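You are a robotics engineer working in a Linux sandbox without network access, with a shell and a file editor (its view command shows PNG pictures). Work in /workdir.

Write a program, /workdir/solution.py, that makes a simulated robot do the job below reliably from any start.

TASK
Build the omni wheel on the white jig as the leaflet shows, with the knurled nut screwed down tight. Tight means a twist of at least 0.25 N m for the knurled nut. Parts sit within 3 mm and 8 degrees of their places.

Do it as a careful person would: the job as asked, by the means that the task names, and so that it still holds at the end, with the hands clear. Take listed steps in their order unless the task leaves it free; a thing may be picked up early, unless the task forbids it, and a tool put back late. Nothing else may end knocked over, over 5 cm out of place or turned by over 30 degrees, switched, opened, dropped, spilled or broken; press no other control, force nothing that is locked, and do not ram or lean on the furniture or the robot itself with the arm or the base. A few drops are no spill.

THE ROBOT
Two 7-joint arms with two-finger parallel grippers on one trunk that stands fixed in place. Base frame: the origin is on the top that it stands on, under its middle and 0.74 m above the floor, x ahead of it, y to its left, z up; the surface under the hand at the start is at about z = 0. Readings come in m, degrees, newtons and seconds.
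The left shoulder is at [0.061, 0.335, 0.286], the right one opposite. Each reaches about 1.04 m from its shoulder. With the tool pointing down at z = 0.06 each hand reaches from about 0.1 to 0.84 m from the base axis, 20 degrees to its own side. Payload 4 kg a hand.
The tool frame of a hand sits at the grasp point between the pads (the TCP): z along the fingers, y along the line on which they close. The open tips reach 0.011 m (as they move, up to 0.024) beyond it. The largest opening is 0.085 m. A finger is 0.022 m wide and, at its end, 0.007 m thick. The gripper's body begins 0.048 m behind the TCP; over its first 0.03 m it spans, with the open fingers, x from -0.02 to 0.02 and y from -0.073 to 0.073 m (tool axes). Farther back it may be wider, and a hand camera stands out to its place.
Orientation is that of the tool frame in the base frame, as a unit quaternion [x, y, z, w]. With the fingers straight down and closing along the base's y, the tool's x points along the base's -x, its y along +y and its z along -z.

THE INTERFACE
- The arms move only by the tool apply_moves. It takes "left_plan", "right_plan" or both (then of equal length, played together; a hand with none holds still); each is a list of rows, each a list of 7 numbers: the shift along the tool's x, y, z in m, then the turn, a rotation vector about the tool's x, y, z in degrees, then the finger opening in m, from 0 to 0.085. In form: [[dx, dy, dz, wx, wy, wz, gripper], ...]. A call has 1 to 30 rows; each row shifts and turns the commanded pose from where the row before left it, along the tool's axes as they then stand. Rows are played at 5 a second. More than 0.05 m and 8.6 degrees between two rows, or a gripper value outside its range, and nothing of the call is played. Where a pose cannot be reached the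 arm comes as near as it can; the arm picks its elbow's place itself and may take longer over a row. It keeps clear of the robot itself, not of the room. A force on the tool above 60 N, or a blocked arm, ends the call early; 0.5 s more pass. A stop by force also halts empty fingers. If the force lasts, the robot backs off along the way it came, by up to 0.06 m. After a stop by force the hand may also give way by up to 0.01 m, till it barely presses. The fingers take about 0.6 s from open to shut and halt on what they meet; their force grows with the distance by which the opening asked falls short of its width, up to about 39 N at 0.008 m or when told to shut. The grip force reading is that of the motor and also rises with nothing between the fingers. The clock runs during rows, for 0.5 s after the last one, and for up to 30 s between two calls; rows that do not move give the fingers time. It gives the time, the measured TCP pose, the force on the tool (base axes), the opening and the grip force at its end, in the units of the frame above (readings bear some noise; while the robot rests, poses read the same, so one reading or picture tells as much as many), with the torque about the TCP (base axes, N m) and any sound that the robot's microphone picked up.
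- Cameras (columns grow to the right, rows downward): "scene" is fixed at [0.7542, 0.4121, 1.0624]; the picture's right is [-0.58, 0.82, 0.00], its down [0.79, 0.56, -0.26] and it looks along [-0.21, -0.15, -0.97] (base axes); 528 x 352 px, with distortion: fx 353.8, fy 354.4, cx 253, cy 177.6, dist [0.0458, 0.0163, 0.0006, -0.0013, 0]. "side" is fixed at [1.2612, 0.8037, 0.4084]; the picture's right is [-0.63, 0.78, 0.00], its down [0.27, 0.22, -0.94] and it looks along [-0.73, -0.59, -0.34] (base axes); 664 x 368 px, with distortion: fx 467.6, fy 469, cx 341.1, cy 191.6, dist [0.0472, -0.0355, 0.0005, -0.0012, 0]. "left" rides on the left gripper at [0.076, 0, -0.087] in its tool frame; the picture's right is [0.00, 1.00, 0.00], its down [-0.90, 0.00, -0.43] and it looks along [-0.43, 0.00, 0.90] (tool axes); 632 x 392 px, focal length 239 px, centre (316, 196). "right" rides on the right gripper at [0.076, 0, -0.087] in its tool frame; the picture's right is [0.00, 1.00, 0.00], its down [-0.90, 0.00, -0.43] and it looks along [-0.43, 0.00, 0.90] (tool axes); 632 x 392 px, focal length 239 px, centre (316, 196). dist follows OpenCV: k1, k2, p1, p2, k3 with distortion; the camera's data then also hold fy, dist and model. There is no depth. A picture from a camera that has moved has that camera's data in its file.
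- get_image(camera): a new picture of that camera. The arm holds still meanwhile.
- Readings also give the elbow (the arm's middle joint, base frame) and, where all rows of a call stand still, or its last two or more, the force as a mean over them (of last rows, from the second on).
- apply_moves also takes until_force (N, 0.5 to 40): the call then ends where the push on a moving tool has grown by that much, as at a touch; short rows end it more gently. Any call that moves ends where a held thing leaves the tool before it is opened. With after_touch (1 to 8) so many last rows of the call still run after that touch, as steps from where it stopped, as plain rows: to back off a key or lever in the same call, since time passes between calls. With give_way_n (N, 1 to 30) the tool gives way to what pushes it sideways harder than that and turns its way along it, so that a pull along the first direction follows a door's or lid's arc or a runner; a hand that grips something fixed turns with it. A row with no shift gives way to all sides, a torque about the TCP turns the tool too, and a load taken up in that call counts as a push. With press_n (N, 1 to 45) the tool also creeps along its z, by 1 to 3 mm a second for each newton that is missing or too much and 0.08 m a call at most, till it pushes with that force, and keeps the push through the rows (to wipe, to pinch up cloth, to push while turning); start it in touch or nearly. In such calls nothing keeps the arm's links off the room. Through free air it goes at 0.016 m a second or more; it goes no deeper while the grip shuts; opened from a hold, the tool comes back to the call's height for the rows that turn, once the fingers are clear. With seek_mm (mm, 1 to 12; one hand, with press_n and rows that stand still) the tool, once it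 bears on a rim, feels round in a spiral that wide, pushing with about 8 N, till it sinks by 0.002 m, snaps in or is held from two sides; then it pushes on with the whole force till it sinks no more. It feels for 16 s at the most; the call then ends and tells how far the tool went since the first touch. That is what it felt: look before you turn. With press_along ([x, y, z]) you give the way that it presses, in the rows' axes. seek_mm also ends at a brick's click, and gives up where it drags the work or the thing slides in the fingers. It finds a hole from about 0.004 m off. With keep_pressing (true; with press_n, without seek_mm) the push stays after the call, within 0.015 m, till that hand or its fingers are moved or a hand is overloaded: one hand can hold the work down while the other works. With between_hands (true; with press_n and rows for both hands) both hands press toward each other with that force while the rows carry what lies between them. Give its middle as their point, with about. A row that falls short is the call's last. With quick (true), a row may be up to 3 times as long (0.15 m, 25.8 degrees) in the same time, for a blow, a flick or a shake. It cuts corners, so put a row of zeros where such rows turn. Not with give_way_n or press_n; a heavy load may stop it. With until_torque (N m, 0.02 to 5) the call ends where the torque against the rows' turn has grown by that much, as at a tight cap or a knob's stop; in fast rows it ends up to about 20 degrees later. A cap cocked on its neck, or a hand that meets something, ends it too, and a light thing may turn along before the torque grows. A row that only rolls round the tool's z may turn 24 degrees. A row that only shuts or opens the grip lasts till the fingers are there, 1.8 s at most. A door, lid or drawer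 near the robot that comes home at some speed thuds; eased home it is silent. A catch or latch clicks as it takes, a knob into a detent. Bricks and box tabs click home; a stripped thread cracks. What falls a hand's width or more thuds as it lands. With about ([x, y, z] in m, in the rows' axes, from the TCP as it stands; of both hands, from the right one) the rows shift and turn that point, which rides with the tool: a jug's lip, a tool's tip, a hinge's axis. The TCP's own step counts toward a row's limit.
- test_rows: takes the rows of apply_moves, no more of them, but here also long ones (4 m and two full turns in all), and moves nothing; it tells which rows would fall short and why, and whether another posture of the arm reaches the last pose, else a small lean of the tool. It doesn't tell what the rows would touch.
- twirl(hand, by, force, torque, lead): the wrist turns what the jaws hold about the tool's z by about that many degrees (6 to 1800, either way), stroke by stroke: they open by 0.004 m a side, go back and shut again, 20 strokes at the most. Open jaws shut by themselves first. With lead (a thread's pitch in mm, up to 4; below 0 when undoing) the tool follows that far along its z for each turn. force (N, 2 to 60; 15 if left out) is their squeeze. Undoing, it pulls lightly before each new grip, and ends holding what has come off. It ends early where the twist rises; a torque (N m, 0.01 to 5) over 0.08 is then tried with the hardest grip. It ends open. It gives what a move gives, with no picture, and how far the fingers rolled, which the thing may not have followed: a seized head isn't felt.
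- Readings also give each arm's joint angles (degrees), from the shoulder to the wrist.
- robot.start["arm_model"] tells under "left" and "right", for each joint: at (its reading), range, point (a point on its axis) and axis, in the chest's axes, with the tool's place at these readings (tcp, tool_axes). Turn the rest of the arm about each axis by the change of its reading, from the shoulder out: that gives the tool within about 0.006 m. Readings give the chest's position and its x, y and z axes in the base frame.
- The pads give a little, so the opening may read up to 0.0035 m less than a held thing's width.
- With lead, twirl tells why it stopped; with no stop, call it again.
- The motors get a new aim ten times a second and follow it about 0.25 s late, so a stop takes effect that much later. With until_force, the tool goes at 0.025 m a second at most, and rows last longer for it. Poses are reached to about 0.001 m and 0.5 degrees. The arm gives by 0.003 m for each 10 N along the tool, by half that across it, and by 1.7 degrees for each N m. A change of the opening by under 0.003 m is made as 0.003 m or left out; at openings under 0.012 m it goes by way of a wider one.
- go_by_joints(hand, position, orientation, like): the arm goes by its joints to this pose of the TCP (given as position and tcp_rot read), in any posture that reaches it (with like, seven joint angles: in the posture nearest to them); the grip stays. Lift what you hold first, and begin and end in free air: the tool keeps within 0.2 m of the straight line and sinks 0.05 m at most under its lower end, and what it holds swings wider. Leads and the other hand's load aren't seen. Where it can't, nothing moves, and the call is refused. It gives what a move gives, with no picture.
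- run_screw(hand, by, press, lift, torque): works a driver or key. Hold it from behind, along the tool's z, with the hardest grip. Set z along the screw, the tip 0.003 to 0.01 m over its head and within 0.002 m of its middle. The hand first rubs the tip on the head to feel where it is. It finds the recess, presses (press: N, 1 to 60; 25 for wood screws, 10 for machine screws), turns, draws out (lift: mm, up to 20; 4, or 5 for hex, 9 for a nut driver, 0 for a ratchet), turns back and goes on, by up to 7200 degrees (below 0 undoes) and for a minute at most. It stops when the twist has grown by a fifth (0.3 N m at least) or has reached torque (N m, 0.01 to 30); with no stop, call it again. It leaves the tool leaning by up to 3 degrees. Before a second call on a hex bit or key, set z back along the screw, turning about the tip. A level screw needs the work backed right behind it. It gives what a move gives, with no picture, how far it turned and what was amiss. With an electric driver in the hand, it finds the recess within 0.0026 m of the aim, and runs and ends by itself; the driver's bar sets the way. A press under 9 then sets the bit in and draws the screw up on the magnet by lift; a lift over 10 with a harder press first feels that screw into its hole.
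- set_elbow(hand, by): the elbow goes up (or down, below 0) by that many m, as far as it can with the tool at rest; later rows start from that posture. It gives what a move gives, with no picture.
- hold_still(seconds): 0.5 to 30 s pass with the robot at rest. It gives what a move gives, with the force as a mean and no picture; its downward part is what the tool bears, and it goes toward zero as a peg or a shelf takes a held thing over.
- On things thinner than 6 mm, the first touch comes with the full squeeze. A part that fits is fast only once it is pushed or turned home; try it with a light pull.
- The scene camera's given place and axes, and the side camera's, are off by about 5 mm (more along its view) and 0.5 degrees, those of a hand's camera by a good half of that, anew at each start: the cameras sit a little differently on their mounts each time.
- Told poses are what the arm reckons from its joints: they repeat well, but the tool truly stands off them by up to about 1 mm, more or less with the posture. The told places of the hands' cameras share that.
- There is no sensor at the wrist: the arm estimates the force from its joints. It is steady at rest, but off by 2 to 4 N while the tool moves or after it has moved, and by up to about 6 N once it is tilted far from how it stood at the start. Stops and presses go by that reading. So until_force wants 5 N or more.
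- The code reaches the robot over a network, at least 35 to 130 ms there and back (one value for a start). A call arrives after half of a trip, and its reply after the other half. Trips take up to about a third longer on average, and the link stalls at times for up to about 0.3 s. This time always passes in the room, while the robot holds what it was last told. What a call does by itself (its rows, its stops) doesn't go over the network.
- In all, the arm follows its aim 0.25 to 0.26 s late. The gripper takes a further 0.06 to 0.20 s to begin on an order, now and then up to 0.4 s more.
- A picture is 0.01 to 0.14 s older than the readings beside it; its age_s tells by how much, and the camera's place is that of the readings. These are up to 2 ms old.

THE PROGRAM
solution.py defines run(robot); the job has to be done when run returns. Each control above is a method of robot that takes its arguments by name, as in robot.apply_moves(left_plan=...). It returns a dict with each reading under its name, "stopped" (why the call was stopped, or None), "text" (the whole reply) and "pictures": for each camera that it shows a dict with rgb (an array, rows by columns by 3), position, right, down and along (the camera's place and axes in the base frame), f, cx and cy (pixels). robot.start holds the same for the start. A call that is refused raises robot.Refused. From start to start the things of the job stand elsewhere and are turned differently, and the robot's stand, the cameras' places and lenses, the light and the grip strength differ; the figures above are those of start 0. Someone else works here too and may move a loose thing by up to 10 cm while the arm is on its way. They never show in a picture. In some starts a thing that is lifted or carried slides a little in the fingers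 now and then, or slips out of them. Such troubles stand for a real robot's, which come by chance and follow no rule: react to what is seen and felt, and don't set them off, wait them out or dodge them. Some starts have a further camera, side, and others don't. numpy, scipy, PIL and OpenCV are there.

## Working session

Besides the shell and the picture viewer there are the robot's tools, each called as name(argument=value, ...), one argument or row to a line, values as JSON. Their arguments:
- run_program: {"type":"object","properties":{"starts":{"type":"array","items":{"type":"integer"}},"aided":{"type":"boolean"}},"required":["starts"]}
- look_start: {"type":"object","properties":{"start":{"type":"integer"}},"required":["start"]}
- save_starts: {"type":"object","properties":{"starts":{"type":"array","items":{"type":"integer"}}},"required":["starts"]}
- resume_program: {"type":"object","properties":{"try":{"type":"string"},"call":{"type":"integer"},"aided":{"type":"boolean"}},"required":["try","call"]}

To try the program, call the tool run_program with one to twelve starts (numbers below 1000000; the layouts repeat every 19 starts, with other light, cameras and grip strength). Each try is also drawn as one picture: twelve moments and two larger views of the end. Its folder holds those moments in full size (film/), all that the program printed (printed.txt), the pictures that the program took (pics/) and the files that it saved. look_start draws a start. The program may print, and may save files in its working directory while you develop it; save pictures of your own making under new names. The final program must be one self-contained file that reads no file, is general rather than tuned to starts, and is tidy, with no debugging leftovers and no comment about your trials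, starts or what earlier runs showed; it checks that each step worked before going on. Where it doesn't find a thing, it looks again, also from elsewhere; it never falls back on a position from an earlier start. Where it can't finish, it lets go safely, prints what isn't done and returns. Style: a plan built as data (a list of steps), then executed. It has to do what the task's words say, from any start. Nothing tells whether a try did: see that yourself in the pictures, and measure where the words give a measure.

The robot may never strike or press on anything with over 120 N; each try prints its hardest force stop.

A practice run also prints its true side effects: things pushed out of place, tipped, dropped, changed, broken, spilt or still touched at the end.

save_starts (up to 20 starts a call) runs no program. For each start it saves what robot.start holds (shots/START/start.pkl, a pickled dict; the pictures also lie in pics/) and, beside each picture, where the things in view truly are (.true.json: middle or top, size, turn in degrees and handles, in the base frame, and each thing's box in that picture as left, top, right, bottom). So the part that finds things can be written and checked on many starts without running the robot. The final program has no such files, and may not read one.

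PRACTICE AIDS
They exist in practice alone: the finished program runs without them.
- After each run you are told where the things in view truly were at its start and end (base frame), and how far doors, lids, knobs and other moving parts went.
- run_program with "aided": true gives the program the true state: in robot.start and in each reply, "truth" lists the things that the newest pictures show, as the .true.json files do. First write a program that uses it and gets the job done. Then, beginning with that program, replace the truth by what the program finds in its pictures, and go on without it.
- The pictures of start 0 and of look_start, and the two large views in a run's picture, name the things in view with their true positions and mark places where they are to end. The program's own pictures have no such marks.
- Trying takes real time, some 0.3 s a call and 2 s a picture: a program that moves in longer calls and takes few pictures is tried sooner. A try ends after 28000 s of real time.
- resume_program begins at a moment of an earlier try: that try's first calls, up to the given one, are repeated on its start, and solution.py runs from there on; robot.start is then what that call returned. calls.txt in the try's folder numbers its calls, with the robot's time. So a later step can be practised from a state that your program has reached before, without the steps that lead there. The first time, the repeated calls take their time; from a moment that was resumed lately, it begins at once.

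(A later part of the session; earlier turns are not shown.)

```bash
cd /workdir/dev; cat a_geom.py b1_shapes.py b2_parts.py c_vision.py
```

```text
"""Builds the omni wheel on its jig: hub, five rollers, middle plate, five rollers, cover, washer, nut.

Every part is found in pictures, fitted with a model of its edges, gripped, measured again in the
hand over its place, lowered by feel and checked. Lengths are in m and angles in degrees, except in
the tables of shapes, which are in mm. A pose is a 4 x 4 matrix in the base frame.
"""
import functools
from collections import namedtuple

import cv2
import numpy as np
from scipy.optimize import least_squares
from scipy.spatial import ConvexHull
from scipy.spatial.transform import Rotation

MM = 0.001
UP = np.array([0.0, 0.0, 1.0])
WIDE = 0.085


class Trouble(Exception):
    """Something didn't go as planned; the step may be tried again."""


class GiveUp(Exception):
    """The job can't be finished."""


# ---------------------------------------------------------------- geometry

def turn(vector):
    return Rotation.from_rotvec(vector, degrees=True).as_matrix()


def turn_of(matrix):
    return Rotation.from_matrix(matrix).as_rotvec(degrees=True)


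def heading(angle):
    return np.array([np.cos(np.radians(angle)), np.sin(np.radians(angle)), 0.0])


def bearing(vector):
    return float(np.degrees(np.arctan2(vector[1], vector[0])))


def wrap(angle, period=360.0):
    return (angle + period / 2) % period - period / 2


def length(vectors):
    return np.linalg.norm(vectors, axis=-1)


def unit(vectors):
    return vectors / np.maximum(length(vectors), 1e-12)[..., None]


def ramp(value, zero, one):
    return np.clip((value - zero) / (one - zero), 0.0, 1.0)


def pose(position=(0, 0, 0), axes=np.eye(3)):
    matrix = np.eye(4)
    matrix[:3, :3], matrix[:3, 3] = axes, position
    return matrix


def level(x=0.0, y=0.0, z=0.0, yaw=0.0):
    return pose((x, y, z), turn(UP * yaw))


def shifted(matrix, shift):
    return pose(shift) @ matrix


def carry(matrix, points):
    return points @ matrix[:3, :3].T + matrix[:3, 3]


def inverse(matrix):
    return np.linalg.inv(matrix)


def yaw_of(matrix):
    return bearing(matrix[:3, 0])


def angle_between(a, b):
    return float(np.degrees(np.arccos(np.clip(a @ b, -1, 1))))


def box(x, y, z, step):
    """Points that fill the box with these three ranges."""
    ticks = [np.linspace(a, b, int(np.ceil(abs(b - a) / step)) + 1) for a, b in (x, y, z)]
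    return np.stack(np.meshgrid(*ticks, indexing="ij"), -1).reshape(-1, 3)


# ---------------------------------------------------------------- shapes of the parts (mm)

def circle(radius, middle=(0, 0), corners=48):
    angles = np.arange(corners) * 2 * np.pi / corners
    return np.c_[np.cos(angles), np.sin(angles)] * radius + middle


def pentagon(apothem):
    return circle(apothem / np.cos(np.pi / 5), corners=5)


def star(half_pocket, first_pocket):
    """A plate's outline, from the line between the middle of a pocket and the middle of an arm."""
    half = np.c_[half_pocket, np.zeros(len(half_pocket))]
    sector = np.r_[half[::-1] * [1, -1, 1], half]
    return np.concatenate([sector @ turn(UP * (first_pocket + 72 * k)).T for k in range(5)])[:, :2]


def prism(outline, bottom, top, hole=None):
    return [(bottom, outline), (top, outline)], hole


def lathe(profile, hole=None):
    corners = int(np.clip(4 * max(radius for _, radius in profile), 10, 60))
    return [(z, circle(radius, corners=corners)) for z, radius in profile], hole


class Shape:
    """A part's model, made of solids that are stacks of outlines: its edges and what lies inside it."""
    CELL, REACH, SPACING = 0.25, 70.0, 1.6

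    def __init__(self, solids, axes=np.eye(3)):
        self.axes = axes
        size = int(2 * self.REACH / self.CELL)
        self.low, self.high = np.full((size, size), 1e3), np.full((size, size), -1e3)
        edges = []
        for levels, hole in solids:
            self._fill(levels, hole)
            edges += self._edges(levels)
            if hole is not None:
                edges += self._edges([(levels[0][0], hole[::-1]), (levels[-1][0], hole[::-1])])
        self.points, self.tangents, self.face_a, self.face_b = np.array(edges).transpose(1, 0, 2) @ axes.T
        self.points *= MM
        self.sharp = (self.face_a * self.face_b).sum(1) < 0.8
        self.extent = np.array([self.points.min(0), self.points.max(0)])
        self.middle, self.radius = UP * self.extent[:, 2].mean(), length(self.points[:, :2]).max()
        grid = box(*(self.extent + [[1.5 * MM], [-1.5 * MM]]).T, step=np.ptp(self.extent, axis=0).max() / 20)
        self.body = grid[self.holds(grid)]

    def _fill(self, levels, hole):
        def area(outline):
            corners = np.round(((outline + self.REACH) / self.CELL - 0.5) * 16).astype(np.int32)
            return cv2.fillPoly(np.zeros(self.low.shape, np.uint8), [corners], 1, shift=4) > 0

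        for (z0, outline0), (z1, outline1) in zip(levels, levels[1:]):
            inside = area((outline0 + outline1) / 2)
            if hole is not None:
                inside &= ~area(hole)
            self.low[inside] = np.minimum(self.low[inside], z0)
            self.high[inside] = np.maximum(self.high[inside], z1)

    def _edges(self, levels):
        """Points along the edges of a stack, each with its direction and the two faces' normals."""
        rings = np.array([np.c_[outline, np.full(len(outline), z)] for z, outline in levels])
        onward = np.roll(rings, -1, 1)
        sides = unit(np.cross(onward[:-1] - rings[:-1], rings[1:] - rings[:-1]))
        cap = np.broadcast_to(UP, (1,) + sides.shape[1:])
        lines = [(rings, onward, np.r_[-cap, sides], np.r_[sides, cap]),
                 (rings[:-1], rings[1:], np.roll(sides, 1, 1), sides)]
        samples = []
        for group in lines:
            for start, end, face_a, face_b in zip(*(part.reshape(-1, 3) for part in group)):
                count = max(1, round(length(end - start) / self.SPACING))
                samples += [(start + (end - start) * (k + 0.5) / count, unit(end - start), face_a, face_b)
                            for k in range(count)]
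        return samples

    def holds(self, points):
        """Which of these points (m, in the part's frame) lie inside the part."""
        local = points @ self.axes / MM
        cell = np.clip((local[..., :2] + self.REACH) / self.CELL, 0, len(self.low) - 1).astype(int)
        cell = cell[..., 1], cell[..., 0]
        return (self.low[cell] < local[..., 2]) & (local[..., 2] < self.high[cell])


POCKET = [(22.4, 8.7), (36.4, 17.55), (55.85, 17.55), (55.0, 24.05), (52.9, 28.15)]
SEATED_POCKET = POCKET[:2] + [(46.65, 17.55), (46.65, 24.05), (52.6, 24.05), (52.6, 17.55)] + POCKET[2:]
BARREL = [(z, 11.75 - 2.35 * (z / 16) ** 2) for z in np.linspace(-16, 16, 13)]
SCREWS = [prism(circle(3.2, 35.4 * heading(72 * k)[:2], 12), 5.2, 6.1) for k in range(5)]

SHAPES = {
    "jig": Shape([lathe([(0, 45.2), (5.2, 45.2)]), lathe([(5.2, 21.9), (20, 21.9)]), prism(pentagon(7.2), 20, 29)]
                 + SCREWS),
    "hub": Shape([prism(star(SEATED_POCKET, 0), 0, 11.1), prism(pentagon(12.4), 11.1, 42),
                  lathe([(42, 5.8), (61.2, 5.8), (62.2, 5)])]),
    "middle": Shape([prism(star(POCKET, 0), 0, 10, pentagon(13.3)),
                     prism(star(SEATED_POCKET, 36), 10, 25, pentagon(13.3))]),
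    "cover": Shape([prism(star(POCKET, 36), 0, 8, pentagon(13.3))]),
    "washer": Shape([lathe([(0, 20.5), (7.6, 20.5)], circle(6.5, corners=24))]),
    "nut": Shape([lathe([(4.5, 18.3), (14, 18.3)], circle(6.3, corners=24))]),
    "roller": Shape([lathe(BARREL), lathe([(-22.8, 2.5), (22.8, 2.5)])], axes=turn([90, 0, 0])),
}


# ---------------------------------------------------------------- the gripper's shape

def tip_reach(opening):
    """How far the finger tips reach beyond the TCP; they move on an arc."""
    return 0.011 + 0.05715 * (np.sqrt(1 - (opening / 2 / 0.05715 - 0.096) ** 2) - 0.7627)


def gripper_blocks(opening):
    """The gripper as convex blocks in the tool frame, each given by its corners."""
    face, tip = opening / 2 / MM, tip_reach(opening) / MM
    sections = [  # half width in x, then corners in (y, z)
        (11, [(face, tip), (face + 6.5, tip), (face, tip - 38), (face + 6.5, tip - 38)]),
        (7.5, [(face + 6, tip - 6.5), (face + 13, tip - 6.5), (face, tip - 45), (face + 13, tip - 45)]),
        (19.5, [(face, tip - 39), (face + 14, tip - 39), (6, -85), (20, -85)]),
        (13.5, [(face + 10, tip - 40), (face + 31, tip - 44), (face + 31, tip - 55), (66, -74), (40, -80)]),
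    ]
    blocks = [[(x, side * y, z) for x in (-half, half) for y, z in corners]
              for half, corners in sections for side in (-1, 1)]
    blocks.append([(x, y, z) for x, z in ((-20, -48), (20, -48), (-37, -78), (37, -78)) for y in (-35, 35)])
    return [np.array(block) * MM for block in blocks]


# ---------------------------------------------------------------- pictures

class View:
    """One picture with its camera. For a hand's camera also the tool's pose and the gripper's outline."""

    def __init__(self, picture, mount=np.zeros(6), tool=None, opening=None):
        self.rgb = np.asarray(picture["rgb"], np.float32)
        self.light = (self.rgb / 255) ** 2.2
        told_axes = np.array([picture["right"], picture["down"], picture["along"]]).T
        self.told = pose(picture["position"], Rotation.from_matrix(told_axes).as_matrix())
        self.focal = np.array([picture["f"], picture.get("fy", picture["f"])])
        self.centre = np.array([picture["cx"], picture["cy"]]) - 0.5
        self.bend = np.asarray(picture.get("dist", np.zeros(5)), float)
        self.tool, self.opening = tool, opening
        self.correct(mount)
        self.clear = np.zeros(self.rgb.shape[:2], np.uint8)
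        self.clear[2:-2, 2:-2] = 1
        if tool is not None:
            for block in gripper_blocks(opening):
                self.cover(carry(tool, block), margin=2 if mount.any() else 10)

    def correct(self, mount):
        """Applies how the camera truly sits: a shift and a turn, in its own axes."""
        self.camera = self.told @ pose(mount[:3], turn(mount[3:]))
        self.eye = self.camera[:3, 3]

    def project(self, points):
        local = (points - self.eye) @ self.camera[:3, :3]
        flat = np.clip(local[..., :2] / np.maximum(local[..., 2:], 1e-4), -50, 50)
        if self.bend.any():
            k1, k2, p1, p2, k3 = self.bend
            x, y = flat[..., 0], flat[..., 1]
            r2 = np.minimum(x * x + y * y, 1.5)
            flat = flat * (1 + r2 * (k1 + r2 * (k2 + r2 * k3)))[..., None] + np.stack(
                [2 * p1 * x * y + p2 * (r2 + 2 * x * x), p1 * (r2 + 2 * y * y) + 2 * p2 * x * y], -1)
        return flat * self.focal + self.centre

    def cover(self, corners, margin):
        """Marks what a convex thing with these corners hides."""
        hull = cv2.convexHull(np.round(self.project(corners)).astype(np.int32))
        cv2.fillConvexPoly(self.clear, hull, 0)
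        cv2.polylines(self.clear, [hull], True, 0, 2 * margin)

    @staticmethod
    def sample(image, pixels, smooth=cv2.INTER_LINEAR):
        """The image's values at these pixels (any shape by 2); zero outside it."""
        flat = pixels.reshape(-1, 2).astype(np.float32)
        rows = np.resize(flat, (len(flat) // 512 + 1, 512, 2))
        values = cv2.remap(image, rows, None, smooth).reshape(-1, *image.shape[2:])
        return values[:len(flat)].reshape(pixels.shape[:-1] + image.shape[2:])

    def shows(self, points, things=()):
        """Which points are in the picture and hidden neither by the gripper nor by these (shape, pose)."""
        seen = self.sample(self.clear, self.project(points), cv2.INTER_NEAREST) > 0
        steps = np.r_[np.arange(0.7, 20, 0.9), np.arange(20, 80, 2.0)][:, None] * MM
        for shape, where in things:
            local = carry(inverse(where), points[seen])
            rays = unit(carry(inverse(where), self.eye) - local)
            seen[seen] = ~shape.holds(local[:, None] + rays[:, None] * steps).any(1)
        return seen


class Edges:
    """The edges of a shape that a view should show, and the picture's edges that lie near each of them."""
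    STEP = 0.5

    def __init__(self, view, shape, where, axes, spread, others):
        rotation = where[:3, :3]
        to_eye = carry(inverse(where), view.eye) - shape.points
        front_a, front_b = (shape.face_a * to_eye).sum(1) > 0, (shape.face_b * to_eye).sum(1) > 0
        use = np.flatnonzero((front_a != front_b) | (shape.sharp & front_a))
        lifted = shape.points[use] + 0.45 * MM * unit(shape.face_a[use] + shape.face_b[use])
        use = use[view.shows(carry(where, lifted), [(shape, where), *others])]
        points = carry(where, shape.points[use])
        pixels = view.project(points)
        along = unit(view.project(points + shape.tangents[use] @ rotation.T * 0.1 * MM) - pixels)
        across = along[:, ::-1] * [1, -1]
        arms = points - carry(where, shape.middle)
        moves = [np.broadcast_to(axis, arms.shape) for axis in axes.T]
        moves += [np.cross(axis, arms) * np.radians(1) for axis in axes.T]
        self.gain = np.stack([((view.project(points + 0.01 * move * size) - pixels) * across).sum(1) * 100
                              for move, size in zip(moves, spread)], 1)
        self.view, self.local, self.pixels, self.along, self.across = view, shape.points[use], pixels, along, across

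    def search(self, reach):
        """Finds the strongest steps in colour within so many pixels across each edge."""
        offsets = np.arange(-reach - 1.5, reach + 1.6, self.STEP)
        lines = self.pixels[:, None] + self.across[:, None] * offsets[:, None]
        colour = sum(View.sample(self.view.light, lines + self.along[:, None] * side, cv2.INTER_CUBIC)
                     for side in (-1, 0, 1)) / 3
        slope = length(colour[:, 2:] - colour[:, :-2])
        contrast = slope / (colour[:, 1:-1].mean(2) + 0.04)
        before, here, after = slope[:, :-2], slope[:, 1:-1], slope[:, 2:]
        peak = (here > before) & (here >= after) & (View.sample(self.view.clear, lines[:, 2:-2]) > 0)
        strength = peak * contrast[:, 1:-1] ** 2 / (contrast[:, 1:-1] ** 2 + 0.35 ** 2)
        place = offsets[2:-2] + self.STEP * (before - after) / np.minimum(2 * (before + after - 2 * here), -1e-6)
        best = np.argsort(-strength, axis=1)[:, :7]
        self.found, self.strength = np.take_along_axis(place, best, 1), np.take_along_axis(strength, best, 1)


class Fit:
    """The pose near a guess at which a shape's edges lie on the edges in the views.

    spread tells how uncertain the guess is: three shifts (mm) and three turns along the given axes.
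    """

    def __init__(self, views, shape, guess, spread, axes=np.eye(3), others=()):
        self.views, self.shape, self.guess, self.axes, self.others = views, shape, guess, axes, others
        self.spread = np.array(spread, float) * [MM, MM, MM, 1, 1, 1]
        self.state, self.quality, self.pose, self.count = np.zeros(6), 0.0, guess, 0
        for wide, blurs in ((True, (1.5, 1.0)), (False, (1.2, 0.9, 0.7)), (False, (0.7, 0.6, 0.6))):
            if not self._look(wide):
                self.quality = 0.0
                return
            step = self._scan() if wide else np.zeros(6)
            for blur in blurs:
                step = self._refine(step, blur)
            self.state = self.state + step
            self.pose = self._pose_at(self.state)
            self.quality = float(self._match(step, 0.8).max(1).mean())

    def _pose_at(self, state):
        change = state * self.spread
        pivot = carry(self.guess, self.shape.middle)
        return pose(pivot + self.axes @ change[:3], turn(self.axes @ change[3:])) @ shifted(self.guess, -pivot)

    def _look(self, wide):
        self.edges = [Edges(view, self.shape, self.pose, self.axes, self.spread, self.others) for view in self.views]
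        self.edges = [edges for edges in self.edges if len(edges.pixels)]
        self.count = sum(len(edges.pixels) for edges in self.edges)
        if self.count < 12:
            return False
        self.gain = np.concatenate([edges.gain for edges in self.edges])
        self.reach = int(np.clip(3 * np.percentile(length(self.gain), 90), 4, 30)) if wide else 4
        for edges in self.edges:
            edges.search(self.reach)
        self.found = np.concatenate([edges.found for edges in self.edges])
        self.strength = np.concatenate([edges.strength for edges in self.edges])
        return True

    def _match(self, step, blur):
        return self.strength * np.exp(-0.5 * ((self.found - (self.gain @ step)[:, None]) / blur) ** 2)

    def _scan(self):
        """Tries many poses, then more round the best ones."""
        random = np.random.default_rng(0)
        rows = random.permutation(self.count)[:400]
        offsets = np.arange(-self.reach, self.reach + 0.1, Edges.STEP)
        trials = random.normal(size=(2500, 6)) * 1.3
        for blur, keep, jitter in ((max(1.5, self.reach / 9), 40, 0.3), (1.4, 15, 0.12), (1.0, 1, 0.0)):
            miss = (self.found[rows, None] - offsets[:, None]) / blur
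            table = (self.strength[rows, None] * np.exp(-0.5 * miss ** 2)).max(2)
            column = np.round((trials @ self.gain[rows].T + self.reach) / Edges.STEP).astype(int)
            score = table[np.arange(len(rows)), np.clip(column, 0, len(offsets) - 1)].mean(1)
            best = trials[np.argsort(0.003 * (trials ** 2).sum(1) - score)[:keep]]
            trials = np.r_[best, np.repeat(best, 1200 // keep, 0) + random.normal(size=(1200, 6)) * jitter]
        return best[0]

    def _refine(self, step, blur):
        for _ in range(3):
            match = self._match(step, blur)
            self.weight = match.max(1)
            self.target = np.take_along_axis(self.found, match.argmax(1)[:, None], 1)[:, 0]
            pull = self.gain.T * self.weight
            self.sureness = pull @ self.gain + np.eye(6)
            step = np.linalg.solve(self.sureness, pull @ self.target - self.state)
        return step
```

```bash
cd /workdir/dev; cat d1_arm.py d2_room.py e1_grips.py
```

```text
# ---------------------------------------------------------------- the arm

def tool_axes(yaw, lean=(0, 0)):
    """yaw tells where the tool's x (the camera's side) points, lean which way and how far the fingers lean."""
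    return turn([lean[1], -lean[0], 0]) @ turn(UP * yaw) @ np.diag([1.0, -1.0, -1.0])


def backed(tool, distance):
    return shifted(tool, -tool[:3, 2] * distance)


class Arm:
    """One arm: its readings, its reach, and moves to poses of the tool."""
    HAND_LENGTH, NEAREST, FARTHEST, MOST_ROLL = 0.3095, 0.252, 0.718, 115.0

    def __init__(self, robot, hand):
        self.robot, self.hand, self.side = robot, hand, 1 if hand == "left" else -1
        self.shoulder = np.array([0.061, 0.335 * self.side, 0.286])
        self.mount = np.zeros(6)
        self.read(robot.start)
        self.aim, self.opening, self.holding = self.tool, WIDE, None

    def read(self, reply):
        self.tool = pose(reply[self.hand + "_position"], Rotation.from_quat(reply[self.hand + "_tcp_rot"]).as_matrix())
        self.width = reply[self.hand + "_grip_width"]
        self.roll = reply[self.hand + "_joint angles"][6]
        self.reply = reply

    def look(self):
        picture = self.robot.get_image(camera=self.hand)["pictures"][self.hand]
        return View(picture, self.mount, self.tool, self.width)

    def to_wrist(self, tool):
        return backed(tool, self.HAND_LENGTH)[:3, 3] - self.shoulder

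    def reaches(self, tool, spare=0.0):
        to_wrist = self.to_wrist(tool)
        return self.NEAREST + spare <= length(to_wrist) <= self.FARTHEST - spare and length(to_wrist[:2]) > 0.15

    def stance(self, tool, roll=0.0):
        """Position, yaw and lean. The yaw is counted so that the last joint stays in its range, near this roll."""
        lean = unit(tool[:2, 2]) * angle_between(tool[:3, 2], -UP)
        yaw = bearing(turn([-lean[1], lean[0], 0]) @ tool[:3, 0])
        expected = bearing(self.to_wrist(tool)) - self.side * roll
        return np.r_[tool[:3, 3], expected + wrap(yaw - expected), lean]

    def can_stand(self, tool):
        roll = self.stance(tool)[3] - bearing(self.to_wrist(tool))
        return self.reaches(tool) and abs(roll) <= self.MOST_ROLL

    def swing(self, tool):
        """How far the hand has to turn to get to this pose."""
        return abs(self.stance(tool)[3] - self.stance(self.aim, self.roll)[3])

    def way(self, goals, pace):
        """The poses, one for each row, that lead through these goals with a halt at each."""
        poses, here = [], self.stance(self.aim, self.roll)
        for goal in goals:
            there = self.stance(goal)
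            if abs(wrap(there[3] - here[3])) < 8:
                there[3] = here[3] + wrap(there[3] - here[3])
            rows = max(1, int(np.ceil(max(length(there[:3] - here[:3]) / pace, length(there[3:] - here[3:]) / 7.5))))
            poses += [pose(s[:3], tool_axes(s[3], s[4:])) for s in np.linspace(here, there, rows + 1)[1:]] + [goal]
            here = there
        return poses

    def play(self, rows, **options):
        reply = self.robot.apply_moves(**{self.hand + "_plan": [[*map(float, row), self.opening] for row in rows]},
                                       **options)
        self.read(reply)
        if reply["stopped"] or options.keys() - {"until_force"}:
            self.aim = self.tool
        if self.holding and self.width < self.holding - 4 * MM:
            raise Trouble("the part slipped out of the fingers")
        return reply["stopped"]

    def move(self, *goals, pace=0.04, touching=False, **options):
        """Moves through these poses. Unless it may be touching something, the tool has to get there."""
        poses = [self.aim] + self.way(goals, pace)
        steps = [inverse(a) @ b for a, b in zip(poses, poses[1:])]
        rows = [[*step[:3, 3], *turn_of(step[:3, :3])] for step in steps]
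        for first in range(0, len(rows), 30):
            self.aim = poses[min(first + 30, len(rows))]
            stopped = self.play(rows[first:first + 30], **options)
            if stopped:
                raise Trouble(f"a move was stopped: {stopped}")
        if not touching:
            miss = inverse(self.aim) @ self.tool
            if length(miss[:3, 3]) > 5 * MM or length(turn_of(miss[:3, :3])) > 3:
                self.aim = self.tool
                raise Trouble("the hand didn't get where it was sent")
            self.settle(0.7)

    def settle(self, share):
        """Rows only tell steps, so the pose aimed at drifts: in free air the reading corrects it."""
        miss = inverse(self.aim) @ self.tool
        self.aim = self.aim @ pose(miss[:3, 3] * share, turn(turn_of(miss[:3, :3]) * share))

    def grip(self, opening):
        self.opening, self.holding = float(np.clip(opening, 0, WIDE)), None
        self.play([np.zeros(6)] * 2)


# ---------------------------------------------------------------- the things on the table, and ways between them

class Thing:
    """A part or the jig. Once built in, it has a seat on another thing."""

    def __init__(self, kind, where):
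        self.kind, self.shape, self.pose = kind, SHAPES[kind], where
        self.base = self.seat = None

    @property
    def place(self):
        return self.pose[:3, 3]

    def cloud(self):
        return carry(self.pose, np.r_[self.shape.points[::2], self.shape.body])


class Solid:
    """Convex blocks that move with the tool."""

    def __init__(self, blocks):
        self.blocks, self.corners = blocks, np.concatenate(blocks)
        self.planes = [np.unique(ConvexHull(block).equations.round(6), axis=0) for block in blocks]

    def gap(self, tool, obstacles):
        """The least room left to the table and to obstacles (points, each with its own margin)."""
        local = carry(inverse(tool), obstacles[:, :3])
        near = ((local > self.corners.min(0) - 0.05) & (local < self.corners.max(0) + 0.05)).all(1)
        gaps = [((local[near] @ planes[:, :3].T + planes[:, 3]).max(1) - obstacles[near, 3]).min(initial=0.03)
                for planes in self.planes]
        return min(*gaps, carry(tool, self.corners)[:, 2].min())


@functools.lru_cache(maxsize=None)
def bare_hand(opening):
    camera, wrist = box((0.03, 0.1), (-0.03, 0.03), (-0.125, -0.072), 1), box((-0.045, 0.045), (-0.045, 0.045), (-0.35, -0.085), 1)
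    return Solid(gripper_blocks(opening) + [camera, wrist])


def hand_solid(opening, load=None):
    """The hand, and with it the outline of a load given as (shape, pose in the hand)."""
    hand = bare_hand(round(opening, 3))
    if load is None:
        return hand
    shape = load[0]
    outline = box(*shape.extent.T, 1) if shape is SHAPES["roller"] else post((0, 0), shape.radius, *shape.extent[:, 2])
    return Solid(hand.blocks + [carry(load[1], outline)])


def with_margin(points, margin):
    return np.c_[points, np.full(len(points), margin)]


def post(middle, radius, bottom, top):
    """Points on an upright cylinder."""
    ring = circle(radius, middle, 20)
    return np.concatenate([np.c_[ring, np.full(len(ring), z)] for z in np.linspace(bottom, top, 2 + int((top - bottom) / 0.015))])


ROBOT_POSTS = np.r_[post((0.06, 0.33), 0.048, 0, 0.25), post((0.06, -0.33), 0.048, 0, 0.25),
                    post((0.02, 0), 0.05, 0, 0.1), post((0.02, 0), 0.025, 0.1, 0.5)]


class Room:
    """What is known of the table: things, the leaflet on its stand and the roller tray."""

    def __init__(self):
        self.things, self.leaflet, self.tray = [], np.zeros((0, 3)), np.zeros((0, 3))
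        self.spots = np.zeros((0, 3))

    def loose(self, kind=None):
        return [thing for thing in self.things if thing.base is None and thing.kind != "jig" and kind in (None, thing.kind)]

    def built(self, kind=None):
        return [thing for thing in self.things if (thing.base or thing.kind == "jig") and kind in (None, thing.kind)]

    def update(self, thing, where):
        """Notes a new pose of a thing, and of the rollers that it bears."""
        thing.pose = where
        for roller in self.built("roller"):
            if roller.base is thing:
                roller.pose = where @ roller.seat

    def around(self, thing):
        """The shapes and poses of the other things that may hide this one."""
        return [(other.shape, other.pose) for other in self.things
                if other is not thing and length(other.place - thing.place) < 0.16]

    def obstacles(self, without=None, tray=True):
        clouds = [thing.cloud() for thing in self.things if thing is not without] + [self.tray] * tray
        return np.r_[with_margin(np.concatenate(clouds + [np.zeros((0, 3))]), 0.0), with_margin(np.r_[self.leaflet, ROBOT_POSTS], 0.01)]

    def route(self, arm, goal, solid, without=None):
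        """Goals for the arm that lead to this one, as low and as straight as the things in the way allow."""
        obstacles, ends = self.obstacles(without), (arm.aim, goal)
        end_gaps = [solid.gap(end, obstacles) for end in ends]

        def clear(tool):
            wanted = min(0.012, *(gap + 0.2 * length(tool[:3, 3] - end[:3, 3]) for gap, end in zip(end_gaps, ends)))
            return arm.reaches(tool, spare=-0.006) and solid.gap(tool, obstacles) > wanted - 0.001

        start, end = arm.stance(arm.aim, arm.roll), arm.stance(goal)
        across = np.cross(UP, unit((end - start)[:3] * [1, 1, 0]))
        choices = [(height, detour) for height in np.arange(0.03, 0.36, 0.015) for detour in (0, 0.08, -0.08, 0.16, -0.16)]
        for height, detour in sorted(choices, key=lambda choice: choice[0] + abs(choice[1])):
            first, last = (shifted(tool, UP * max(0.0, height - tool[2, 3])) for tool in ends)
            half = (start + end) / 2
            half = pose((first[:3, 3] + last[:3, 3]) / 2 + across * detour, tool_axes(half[3], half[4:]))
            goals = [first] * int(height > start[2]) + [half] * (detour != 0) + [last] * int(height > end[2]) + [goal]
            if all(clear(tool) for tool in arm.way(goals, 0.012)):
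                return goals
        raise Trouble("there is no free way")


# ---------------------------------------------------------------- how each part is held and where it goes (mm)

Grip = namedtuple("Grip", "holds width top depth room release")
POCKET_HOLDS = [(10.4 * heading(36 + 72 * k), 36 + 72 * k + flip) for k in range(5) for flip in (0, 180)]
ROUND_HOLDS = [(np.zeros(3), yaw) for yaw in range(0, 360, 15)]
GRIPS = {  # holds: points between the fingers, each with the way of the tool's x; room and release: extra opening
    "hub": Grip([(1.46 * heading(72 * k), 72 * k + flip) for k in range(5) for flip in (90, -90)], 28.5, 42, 20, 20, 12),
    "middle": Grip(POCKET_HOLDS, 48, 25, 12, 22, 8),
    "cover": Grip(POCKET_HOLDS, 48, 8, 6.3, 22, 4),
    "washer": Grip(ROUND_HOLDS, 41, 7.6, 5.9, 16, 10),
    "nut": Grip(ROUND_HOLDS, 37, 14, 10, 16, 10),
    "roller": Grip([(np.zeros(3), 90), (np.zeros(3), -90)], 23.8, 0, 6, 6.5, 6),
}


def grasps(thing):
    """Every pose of the tool that holds the thing, each with how far it is tilted."""
    grip = GRIPS[thing.kind]
    reach, depth = tip_reach(grip.width * MM), grip.depth * MM
    for point, way in grip.holds:
        yaw = yaw_of(thing.pose) + way
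        for tilt in range(-39, 61, 3):
            if thing.kind == "roller":
                axes = tool_axes(yaw, heading(yaw + 90)[:2] * tilt)
                yield backed(pose(thing.place, axes), reach - depth * (1 - abs(tilt) / 75)), abs(tilt)
                continue
            # A tilted finger dips into the part with one corner; that corner's cut is centred on the hold.
            axes, angle = tool_axes(yaw, heading(yaw)[:2] * tilt), np.radians(abs(tilt))
            behind = depth * np.tan(angle)
            ahead = min(0.022 / np.cos(angle) - behind, depth / max(np.tan(angle), 1e-6))
            sign = 1 if tilt >= 0 else -1
            corner = carry(thing.pose, (point + UP * (grip.top - grip.depth)) * MM) - sign * heading(yaw) * (ahead - behind) / 2
            yield backed(pose(corner + sign * 0.011 * axes[:, 0], axes), reach), abs(tilt)


Step = namedtuple("Step", "name kind base seat")


def roller_steps(base, first_pocket, height):
    return [Step(f"roller {k + 1} in the {base}", "roller", base,
                 level(yaw=first_pocket + 72 * k) @ level(49.65 * MM, 0, height * MM)) for k in range(5)]


PLAN = [
    Step("hub on the jig", "hub", "jig", level(z=20 * MM)),
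    *roller_steps("hub", 0, 8.2),
    Step("middle plate on the hub", "middle", "hub", level(z=11.1 * MM)),
    *roller_steps("middle", 36, 22.1),
    Step("cover on the middle plate", "cover", "middle", level(z=25 * MM)),
    Step("washer on the stud", "washer", "hub", level(z=44.1 * MM)),
    Step("nut on the stud", "nut", "hub", level(z=51.7 * MM)),
]

Way = namedtuple("Way", "turns hover aside stages")
FIFTHS, ANY_TURN = [level(yaw=72 * k) for k in range(5)], [level(yaw=yaw) for yaw in range(0, 360, 15)]
WAYS = {  # turns: poses on the seat that are alike; hover and aside: where to look from; stages: heights to feel at
    "hub": Way(FIFTHS, 25, 0, (12, 6, 0)),
    "roller": Way([pose(axes=turn([0, 18, 0])) @ level(yaw=yaw) for yaw in (0, 180)], 45, 0, (15, 9, 3, 0)),
    "middle": Way(FIFTHS, 64, 60, (54, 47, 34, 28, 12, 5, 0)),
    "cover": Way(FIFTHS, 40, 60, (29, 22, 12, 6, 3, 0)),
    "washer": Way(ANY_TURN, 32, 35, (21, 15, 8, 0)),
    "nut": Way(ANY_TURN, 25, 35, (14,)),
}
```

```bash
cd /workdir/dev; cat e2_job.py z_truth.py lib.py build.sh
```

```text
# ---------------------------------------------------------------- the job

class Job:
    GOOD_FIT = 0.3

    def __init__(self, robot):
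        self.robot, self.room = robot, Room()
        self.arm = self.held = self.in_hand = None

    # ---- moving and measuring

    def load(self):
        return (self.held.shape, self.in_hand) if self.held else None

    def travel(self, goal, opening=None):
        arm = self.arm
        solid = hand_solid(max(arm.width, opening or 0), self.load())
        if opening is not None:
            arm.opening = opening
        arm.move(*self.room.route(arm, goal, solid, self.held))

    def measure(self, view, thing, spread):
        """Fits a thing near its known pose, and notes the new one."""
        if self.held:
            self.held.pose = view.tool @ self.in_hand
        axes = turn(UP * yaw_of(thing.pose))
        fit = Fit([view], thing.shape, thing.pose, spread, axes, self.room.around(thing))
        note("measure", thing.kind, fit, view)
        if fit.quality < self.GOOD_FIT:
            return False
        self.room.update(thing, fit.pose)
        return True

    def measure_held(self, view):
        thing = self.held
        spread = (1, 0.4, 0.6, 0, 0.7, 0.5) if thing.kind == "roller" else (1.5, 1, 1.5, 1, 2, 1.5)
        fit = Fit([view], thing.shape, view.tool @ self.in_hand, spread, view.tool[:3, :3])
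        note("held", thing.kind, fit, view, self.in_hand)
        if fit.quality < self.GOOD_FIT:
            raise Trouble(f"the {thing.kind} isn't seen in the hand")
        self.in_hand = inverse(view.tool) @ fit.pose

    def calibrate(self):
        """Finds how the hand's camera sits, from pictures of the jig taken from several sides."""
        arm, (jig,) = self.arm, self.room.built("jig")
        ahead, views = bearing(jig.place - arm.shoulder), []
        for yaw, height, beyond in ((90, 0.1, 0), (90, 0.1, -0.14), (90, 0.1, 0.14), (0, 0.12, 0.02), (0, 0.12, -0.09), (-90, 0.1, 0)):
            self.travel(pose(jig.place + UP * height + heading(ahead) * beyond, tool_axes(ahead + yaw * arm.side)))
            views.append(arm.look())
        jig.pose = max((Fit(views[:1], jig.shape, jig.pose @ level(yaw=yaw), (4, 4, 4, 0, 0, 4)) for yaw in range(0, 72, 12)),
                       key=lambda fit: fit.quality).pose
        for spread in (4, 1):
            fits = [Fit([view], jig.shape, jig.pose, (spread, spread, spread, 0.3, 0.3, 1.5), others=self.room.around(jig))
                    for view in views]
            for fit in fits: note("calibrate", "jig", fit, fit.views[0])
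            fits = [fit for fit in fits if fit.quality > self.GOOD_FIT]
            if len(fits) < 3:
                raise Trouble("the jig isn't seen well")
            arm.mount, jig.pose = camera_mount(fits)
        print("mount", (arm.mount * [1000, 1000, 1000, 1, 1, 1]).round(2), (jig.place * 1000).round(2), yaw_of(jig.pose))

    # ---- taking and putting down

    def best_grasp(self, thing):
        """The most upright grasp that the arm reaches and that is clear of other things, and its tilt."""
        arm, grip = self.arm, GRIPS[thing.kind]
        solid = hand_solid((grip.width + grip.room) * MM)
        obstacles = self.room.obstacles(thing, tray=thing.kind != "roller")
        options = [(tool, tilt) for tool, tilt in grasps(thing) if arm.can_stand(tool)
                   and arm.reaches(backed(tool, 0.06)) and arm.reaches(shifted(tool, UP * 0.09))]
        for tool, tilt in sorted(options, key=lambda option: option[1] + arm.swing(option[0]) / 100):
            if solid.gap(tool, obstacles) > 0.001:
                return tool, tilt
        return None, None

    def choose(self, kind):
        """The loose part of this kind that is easiest to take."""
        (jig,) = self.room.built("jig")
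        for thing in sorted(self.room.loose(kind), key=lambda thing: length(thing.place - jig.place)):
            if self.best_grasp(thing)[0] is not None:
                return thing
        raise Trouble(f"no {kind} can be taken")

    def take(self, thing):
        """Looks at a part from close by, grips it and lifts it. Returns the tilt of the grasp."""
        arm, grip = self.arm, GRIPS[thing.kind]
        tool, tilt = self.best_grasp(thing)
        for _ in range(3):
            if tool is None:
                raise Trouble(f"the {thing.kind} can't be reached")
            self.travel(backed(tool, 0.06), (grip.width + grip.room) * MM)
            if not self.measure(arm.look(), thing, (3, 3, 0.3, 0, 0, 4 * (thing.kind not in ("washer", "nut")))):
                raise Trouble(f"the {thing.kind} isn't where it was")
            looked_from, (tool, tilt) = tool, self.best_grasp(thing)
            if tool is not None and length(tool[:3, 3] - looked_from[:3, 3]) < 0.015 and arm.swing(tool) < 15:
                break
        else:
            raise Trouble(f"the {thing.kind} doesn't stay put")
        arm.move(backed(tool, 0.025))
        for height in (0.008, 0.0):
            arm.move(backed(tool, height), pace=0.01, touching=True)
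            say("down", height, arm, backed(tool, height))
            if (tool[:3, 3] - arm.tool[:3, 3]) @ tool[:3, 2] > height + 0.0025:
                arm.move(backed(tool, 0.06))
                raise Trouble(f"the fingers met something beside the {thing.kind}")
        in_hand = inverse(arm.tool) @ thing.pose
        arm.grip(0.0)
        say("gripped", thing.kind, arm, tool, tilt)
        if abs(arm.width - grip.width * MM) > 0.007:
            arm.grip((grip.width + grip.room) * MM)
            arm.move(backed(tool, 0.06))
            raise Trouble(f"the fingers didn't close on the {thing.kind}")
        if thing.kind == "roller":
            in_hand = pose(in_hand[:3, 3] * [1, 0, 1], turn([180, 0, 0]) @ turn(UP * 90))
        self.held, self.in_hand, arm.holding = thing, in_hand, arm.width
        arm.move(shifted(tool, UP * 0.015), pace=0.008, touching=True)
        arm.move(shifted(tool, UP * 0.04), pace=0.015)
        return tilt

    def lower(self, tool, stages):
        """Lowers the held part stage by stage. Returns the height at which something held it up, if so."""
        arm = self.arm
        arm.move(shifted(tool, UP * stages[0] * MM), pace=0.02)
        for stage in stages[1:]:
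            arm.move(shifted(tool, UP * stage * MM), pace=0.004, touching=True)
            say("lower", stage, arm, shifted(tool, UP * stage * MM))
            height = (arm.tool[2, 3] - tool[2, 3]) / MM
            if height > stage + 1.8:
                return height
            if height < stage + 0.9:
                arm.settle(0.4)
        return None

    def let_go(self):
        arm, thing = self.arm, self.held
        thing.pose, self.held = arm.tool @ self.in_hand, None
        arm.grip(arm.width + GRIPS[thing.kind].release * MM)
        say("let go", thing.kind, arm, arm.aim)
        arm.move(backed(arm.aim, 0.02), pace=0.007, touching=True)
        arm.move(backed(arm.aim, 0.04), pace=0.02)

    def put_aside(self):
        """Puts the held part down on a free piece of table that the upright hand reaches."""
        arm, thing = self.arm, self.held
        self.measure_held(arm.look())
        (jig,), obstacles = self.room.built("jig"), self.room.obstacles(thing)
        obstacles = obstacles[obstacles[:, 2] < 0.15]
        radius, lying = thing.shape.radius, arm.tool @ self.in_hand
        solid = hand_solid(arm.width + 0.01)
        for spot in sorted(self.room.spots, key=lambda spot: length(spot - thing.place)):
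            upright = pose(spot, tool_axes(0))
            if not (all(arm.reaches(shifted(upright, UP * z), 0.02) for z in (0, 0.12))
                    and length(spot - jig.place) > radius + 0.1
                    and (length((obstacles[:, :3] - spot)[:, :2]) - obstacles[:, 3]).min() > radius + 0.025):
                continue
            swing = bearing(spot - arm.shoulder) - bearing(thing.place - arm.shoulder)
            tool = level(*spot, yaw_of(lying) + swing) @ inverse(self.in_hand)
            if arm.can_stand(tool) and arm.reaches(shifted(tool, UP * 0.04)) and solid.gap(shifted(tool, UP * 0.03), obstacles) > 0.005:
                self.travel(shifted(tool, UP * 0.03))
                self.lower(tool, (6, 3, 0))
                self.let_go()
                thing.pose = level(*thing.place[:2], 0, yaw_of(thing.pose))
                return
        raise Trouble("there is no free place on the table")

    def make_room(self):
        """Moves away the loose parts that lie where the wheel or the fingers will be."""
        (jig,) = self.room.built("jig")
        for thing in self.room.loose():
            cloud = thing.cloud()
            apart = length((cloud - jig.place)[:, :2])
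            if thing.kind not in ("hub", "roller") and (apart < np.where(cloud[:, 2] > 0.015, 0.085, 0.066)).any():
                self.take(thing)
                self.put_aside()

    # ---- building

    def tool_on(self, seat, way):
        """The pose of the tool that puts the held part on a seat with the least turning of the hand."""
        tools = [seat @ alike @ inverse(self.in_hand) for alike in way.turns]
        solid, obstacles = hand_solid(self.arm.width), with_margin(self.room.leaflet, 0.005)
        tools = [tool for tool in tools if self.arm.can_stand(tool) and solid.gap(tool, obstacles) > 0]
        if not tools:
            raise Trouble(f"the {self.held.kind} can't be brought to its place")
        return min(tools, key=self.arm.swing)

    def fit_in(self, step):
        arm, way, (base,) = self.arm, WAYS[step.kind], self.room.built(step.base)
        for nudge in NUDGES[step.kind]:
            tool = self.tool_on(base.pose @ step.seat, way)
            self.travel(shifted(tool, (UP * way.hover - heading(yaw_of(tool)) * way.aside) * MM))
            view = arm.look()
            self.measure_held(view)
            if not self.measure(view, base, (1, 1, 0.4, 0.1, 0.1, 0.3 if step.base == "jig" else 2)):
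                raise Trouble(f"the {base.kind} isn't seen")
            seat = base.pose @ step.seat
            seat = level(*seat[:3, 3], yaw_of(seat))
            tool = self.tool_on(seat @ level(nudge[0] * MM, nudge[1] * MM, 0, nudge[2]), way)
            if way.aside:
                arm.move(shifted(tool, UP * way.hover * MM))
            if self.lower(tool, way.stages) is None:
                return tool
            arm.move(shifted(tool, UP * way.hover * MM), pace=0.01)
        raise Trouble(f"the {step.kind} doesn't go in")

    def do(self, step):
        arm, (base,) = self.arm, self.room.built(step.base)
        self.make_room()
        thing = self.choose(step.kind)
        while self.take(thing) > 0 and step.kind != "roller":
            self.put_aside()
        tool = self.fit_in(step)
        if step.kind == "nut":
            self.screw_down(tool)
        self.let_go()
        thing.pose = base.pose @ step.seat if step.kind == "roller" else level(*(base.pose @ step.seat)[:3, 3], yaw_of(thing.pose))
        thing.base, thing.seat = base, step.seat
        view = arm.look()
        if step.kind == "roller":
            self.measure(view, base, (1, 1, 0.4, 0.1, 0.1, 2))
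            seat = thing.pose
            self.measure(view, thing, (2, 2, 1, 3, 0, 3))
            print("   seat miss", (carry(inverse(seat), thing.place) * 1000).round(2))
            thing.pose = seat
        else:
            self.measure(view, thing, (1, 1, 1, 0.5, 0.5, 2))
        show_truth(self, thing)

    def screw_down(self, tool):
        arm = self.arm
        print(arm.play([np.zeros(6)] * 8, press_n=5)); say("press", 0, arm, tool)
        print(arm.reply["text"])
        for sign in (-1, 1, 1):
            for k in range(2):
                print(arm.play([[0, 0, 0, 0, 0, 15 * sign]] * 3, press_n=5)); say("roll", sign, arm, tool)
        pickle.dump(arm.look().rgb, open("nut_a.pkl", "wb"))
        arm.holding = None
        for k in range(3):
            reply = self.robot.twirl(hand=arm.hand, by=1080, force=15, torque=0.4, lead=1.75)
            arm.read(reply); arm.aim = arm.tool
            print(reply["text"][:600]); say("twirl", k, arm, tool)


NUDGES = {kind: [(0, 0, 0), (0, 0, 0), (0, 0.8, 0), (0, -0.8, 0), (0.8, 0, 0), (-0.8, 0, 0)] for kind in WAYS}


def camera_mount(fits):
    """The camera's mounting and the jig's pose that agree best with the edges found in all these fits."""
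    def misses(values):
        mount, where = values[:6] * [MM, MM, MM, 1, 1, 1], level(*values[6:9] * MM, values[9])
        rows = [values[:3] / 3, values[3:6] / 0.3, [values[8] / 0.1]]
        for fit in fits:
            (edges,) = fit.edges
            edges.view.correct(mount)
            off = ((edges.view.project(carry(where, edges.local)) - edges.pixels) * edges.across).sum(1)
            rows.append((off - fit.target) * np.sqrt(fit.weight) * 0.5)
        return np.concatenate(rows)

    first = np.r_[np.zeros(6), fits[0].pose[:3, 3] / MM, yaw_of(fits[0].pose)]
    values = least_squares(misses, first, x_scale="jac").x
    misses(values)
    return values[:6] * [MM, MM, MM, 1, 1, 1], level(*values[6:9] * MM, values[9])


# ---- dev only
import pickle, time
np.set_printoptions(suppress=True, linewidth=200)
KINDS = {"hub plate": "hub", "middle plate": "middle", "cover plate": "cover", "thrust washer": "washer", "knurled nut": "nut", "wheel roller": "roller"}
_N = [0]; _SEEN = {}
def note(what, kind, fit, view, before=None):
    if id(view) not in _SEEN:
        _N[0] += 1; _SEEN[id(view)] = (_N[0], view)
        pickle.dump(dict(rgb=view.rgb.astype(np.uint8), told=view.told, camera=view.camera, focal=view.focal, centre=view.centre, tool=view.tool, opening=view.opening), open(f"v{_N[0]:03d}.pkl", "wb"))
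    n = _SEEN[id(view)][0]
    pickle.dump((kind, fit.guess, fit.pose, fit.spread, fit.axes, [(next(k for k in SHAPES if SHAPES[k] is s), p) for s, p in fit.others]), open(f"v{n:03d}_{what}_{kind}.fit", "wb"))
    T = fit.pose
    print(f"  v{n} {what} {kind} {(T[:3,3]*1000).round(1)} yaw {yaw_of(T):.1f} d {(fit.state*fit.spread*[1000,1000,1000,1,1,1]).round(1)} q {fit.quality:.2f} n {fit.count}")
def say(what, arg, arm, goal, *more):
    print(f"    {what} {arg} {more} err {((arm.tool[:3,3]-goal[:3,3])*1000).round(1)} F {arm.reply[arm.hand+'_force']} w {arm.width} t {arm.reply['t']}", np.round(arm.reply[arm.hand+'_joint angles']).astype(int) if what in('gripped','let go') else '')
def show_truth(job, thing):
    for t in job.robot.get_image(camera=job.arm.hand).get("truth", []):
        if KINDS.get(t["name"]) == thing.kind and length(np.array(t["centre"][:2]) - thing.place[:2]) < 0.03:
            print("   TRUE", t["name"], t["centre"], t["yaw"], t["tilt"], t["foot_top_z"])
def truth_survey(job):
    truth = job.robot.start["truth"]; room = job.room; room.things = []
    truth = truth["things"] if isinstance(truth, dict) else truth
    for t in truth:
        if t["name"] == "leaflet":
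            T = level(*t["centre"][:2], 0, t["yaw"]); s = np.linspace(0, 1, 30)
            face = np.concatenate([np.c_[np.full(30, x), -0.0965 + 0.135 * s, 0.265 * s] for x in np.linspace(-0.21, 0.21, 43)])
            room.leaflet = carry(T, np.r_[face, box((-0.21, 0.21), (0.04, 0.0965), (0, 0.2), 0.02)])
        elif t["name"] in KINDS:
            k = KINDS[t["name"]]
            room.things.append(Thing(k, level(*t["centre"][:2], 0.018 if k == "roller" else 0, t["yaw"] if k != "roller" else 0)))
    R = np.array([t.place for t in room.loose("roller")]); print(len(R), "rollers")
    room.tray = box((R[:, 0].min() - 0.03, R[:, 0].max() + 0.03), (R[:, 1].min() - 0.035, R[:, 1].max() + 0.035), (0, 0.02), 0.01)
    side = np.sign(R[0, 1])
    x = R[:, 0].max() + 0.138 if side > 0 else R[:, 0].min() - 0.138
    room.things.append(Thing("jig", level(x, 0.2 * side, 0, 180)))
    room.spots = box((0.15, 1.0), (-0.31, 0.31), (0, 0), 0.02)
    return "left" if side > 0 else "right"
def run(robot):
    job = Job(robot); t0 = time.time()
    hand = truth_survey(job)
    job.arm = Arm(robot, hand); idle = Arm(robot, "right" if hand == "left" else "left")
    idle.move(pose((0.376, 0.17 * idle.side, 0.45), idle.tool[:3, :3]))
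    job.calibrate()
    for step in PLAN:
        print("STEP", step.name)
        job.do(step)
import pickle,glob,sys,time,json
from PIL import Image,ImageDraw
import os
_src=''.join(open('/workdir/dev/'+f).read() for f in sorted(os.listdir('/workdir/dev')) if f[0] in 'abcde' and f.endswith('.py') and ('_' in f[:3]))
exec(compile(_src,'sol','exec'))
np.set_printoptions(suppress=True,linewidth=200)
def pk(f):
    d=pickle.load(open(f,'rb')); return list(d['pictures'].values())[0] if 'pictures' in d else d
def load(f,mount=np.zeros(6)):
    d=pk(f); return View(d,mount,pose(d['tp'],d['tR']),d['w'])
def mont(ims,out,cols=3,labels=None):
    w,h=ims[0].size; W=Image.new('RGB',(w*cols,h*((len(ims)+cols-1)//cols)))
    for k,im in enumerate(ims):
        im=im.copy()
        if labels: ImageDraw.Draw(im).text((3,3),str(labels[k]),fill=(255,255,0))
        W.paste(im,((k%cols)*w,(k//cols)*h))
    W.save(out)
def draw(view,fits,half=110,size=480,ctr=None,mask=True):
    fits=fits if isinstance(fits,list) else [fits]
    c=view.project(carry(fits[0].pose,fits[0].shape.middle)) if ctr is None else np.array(ctr,float)
    s=size/2/half; M=np.array([[s,0,size/2-s*c[0]],[0,s,size/2-s*c[1]]])
    im=cv2.warpAffine(view.rgb,M,(size,size),flags=cv2.INTER_CUBIC).clip(0,255).astype(np.uint8)
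    if mask:
        m=cv2.warpAffine(view.clear,M,(size,size)); im[(m==0)]=(im[m==0]*0.7+[0,0,50]).astype(np.uint8)
    for f in fits:
        e=Edges(view,f.shape,f.pose,f.axes,f.spread,f.others)
        if not len(e.pixels): continue
        e.search(4); w=(e.strength*np.exp(-0.5*(e.found/0.8)**2)).max(1)
        for p,ww in zip(e.pixels@M[:,:2].T+M[:,2],w):
            cv2.circle(im,tuple(np.round(p*16).astype(int)),14,(0,255,255) if ww>0.35 else (255,0,255),-1,cv2.LINE_AA,4)
    return Image.fromarray(im)
def desc(f):
    T=f.pose; return f"{(T[:3,3]*1000).round(2)} yaw {yaw_of(T):.2f} tilt {T[2,:2].round(3)*57.3} q {f.quality:.2f} n {f.count}"
def lv(run,n,mount=None):
    d=pickle.load(open(glob.glob(f'/workdir/runs/{run:03d}_*/v{n:03d}.pkl')[0],'rb')); t=d['told']
    if mount is None:
        M=inverse(t)@d['camera']; mount=np.r_[M[:3,3],turn_of(M[:3,:3])]
    return View(dict(rgb=d['rgb'],position=t[:3,3],right=t[:3,0],down=t[:3,1],along=t[:3,2],f=d['focal'][0],cx=d['centre'][0]+.5,cy=d['centre'][1]+.5),mount,d['tool'],d['opening'])
def lf(run,n,what,kind):
    k,guess,p,spread,axes,others=pickle.load(open(glob.glob(f'/workdir/runs/{run:03d}_*/v{n:03d}_{what}_{kind}.fit')[0],'rb'))
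    class F: pass
    f=F(); f.shape=SHAPES[k]; f.guess=guess; f.pose=p; f.spread=spread; f.axes=axes; f.others=[(SHAPES[a],b) for a,b in others]; f.sp=spread/[MM,MM,MM,1,1,1]
    return f
def bright(v,g=0.55):
    v.rgb=255*(v.rgb/255)**g; return v
#!/bin/sh
cd /workdir/dev; cat [a-e]*_*.py "$@" > ../solution.py; python3 -m py_compile ../solution.py
```

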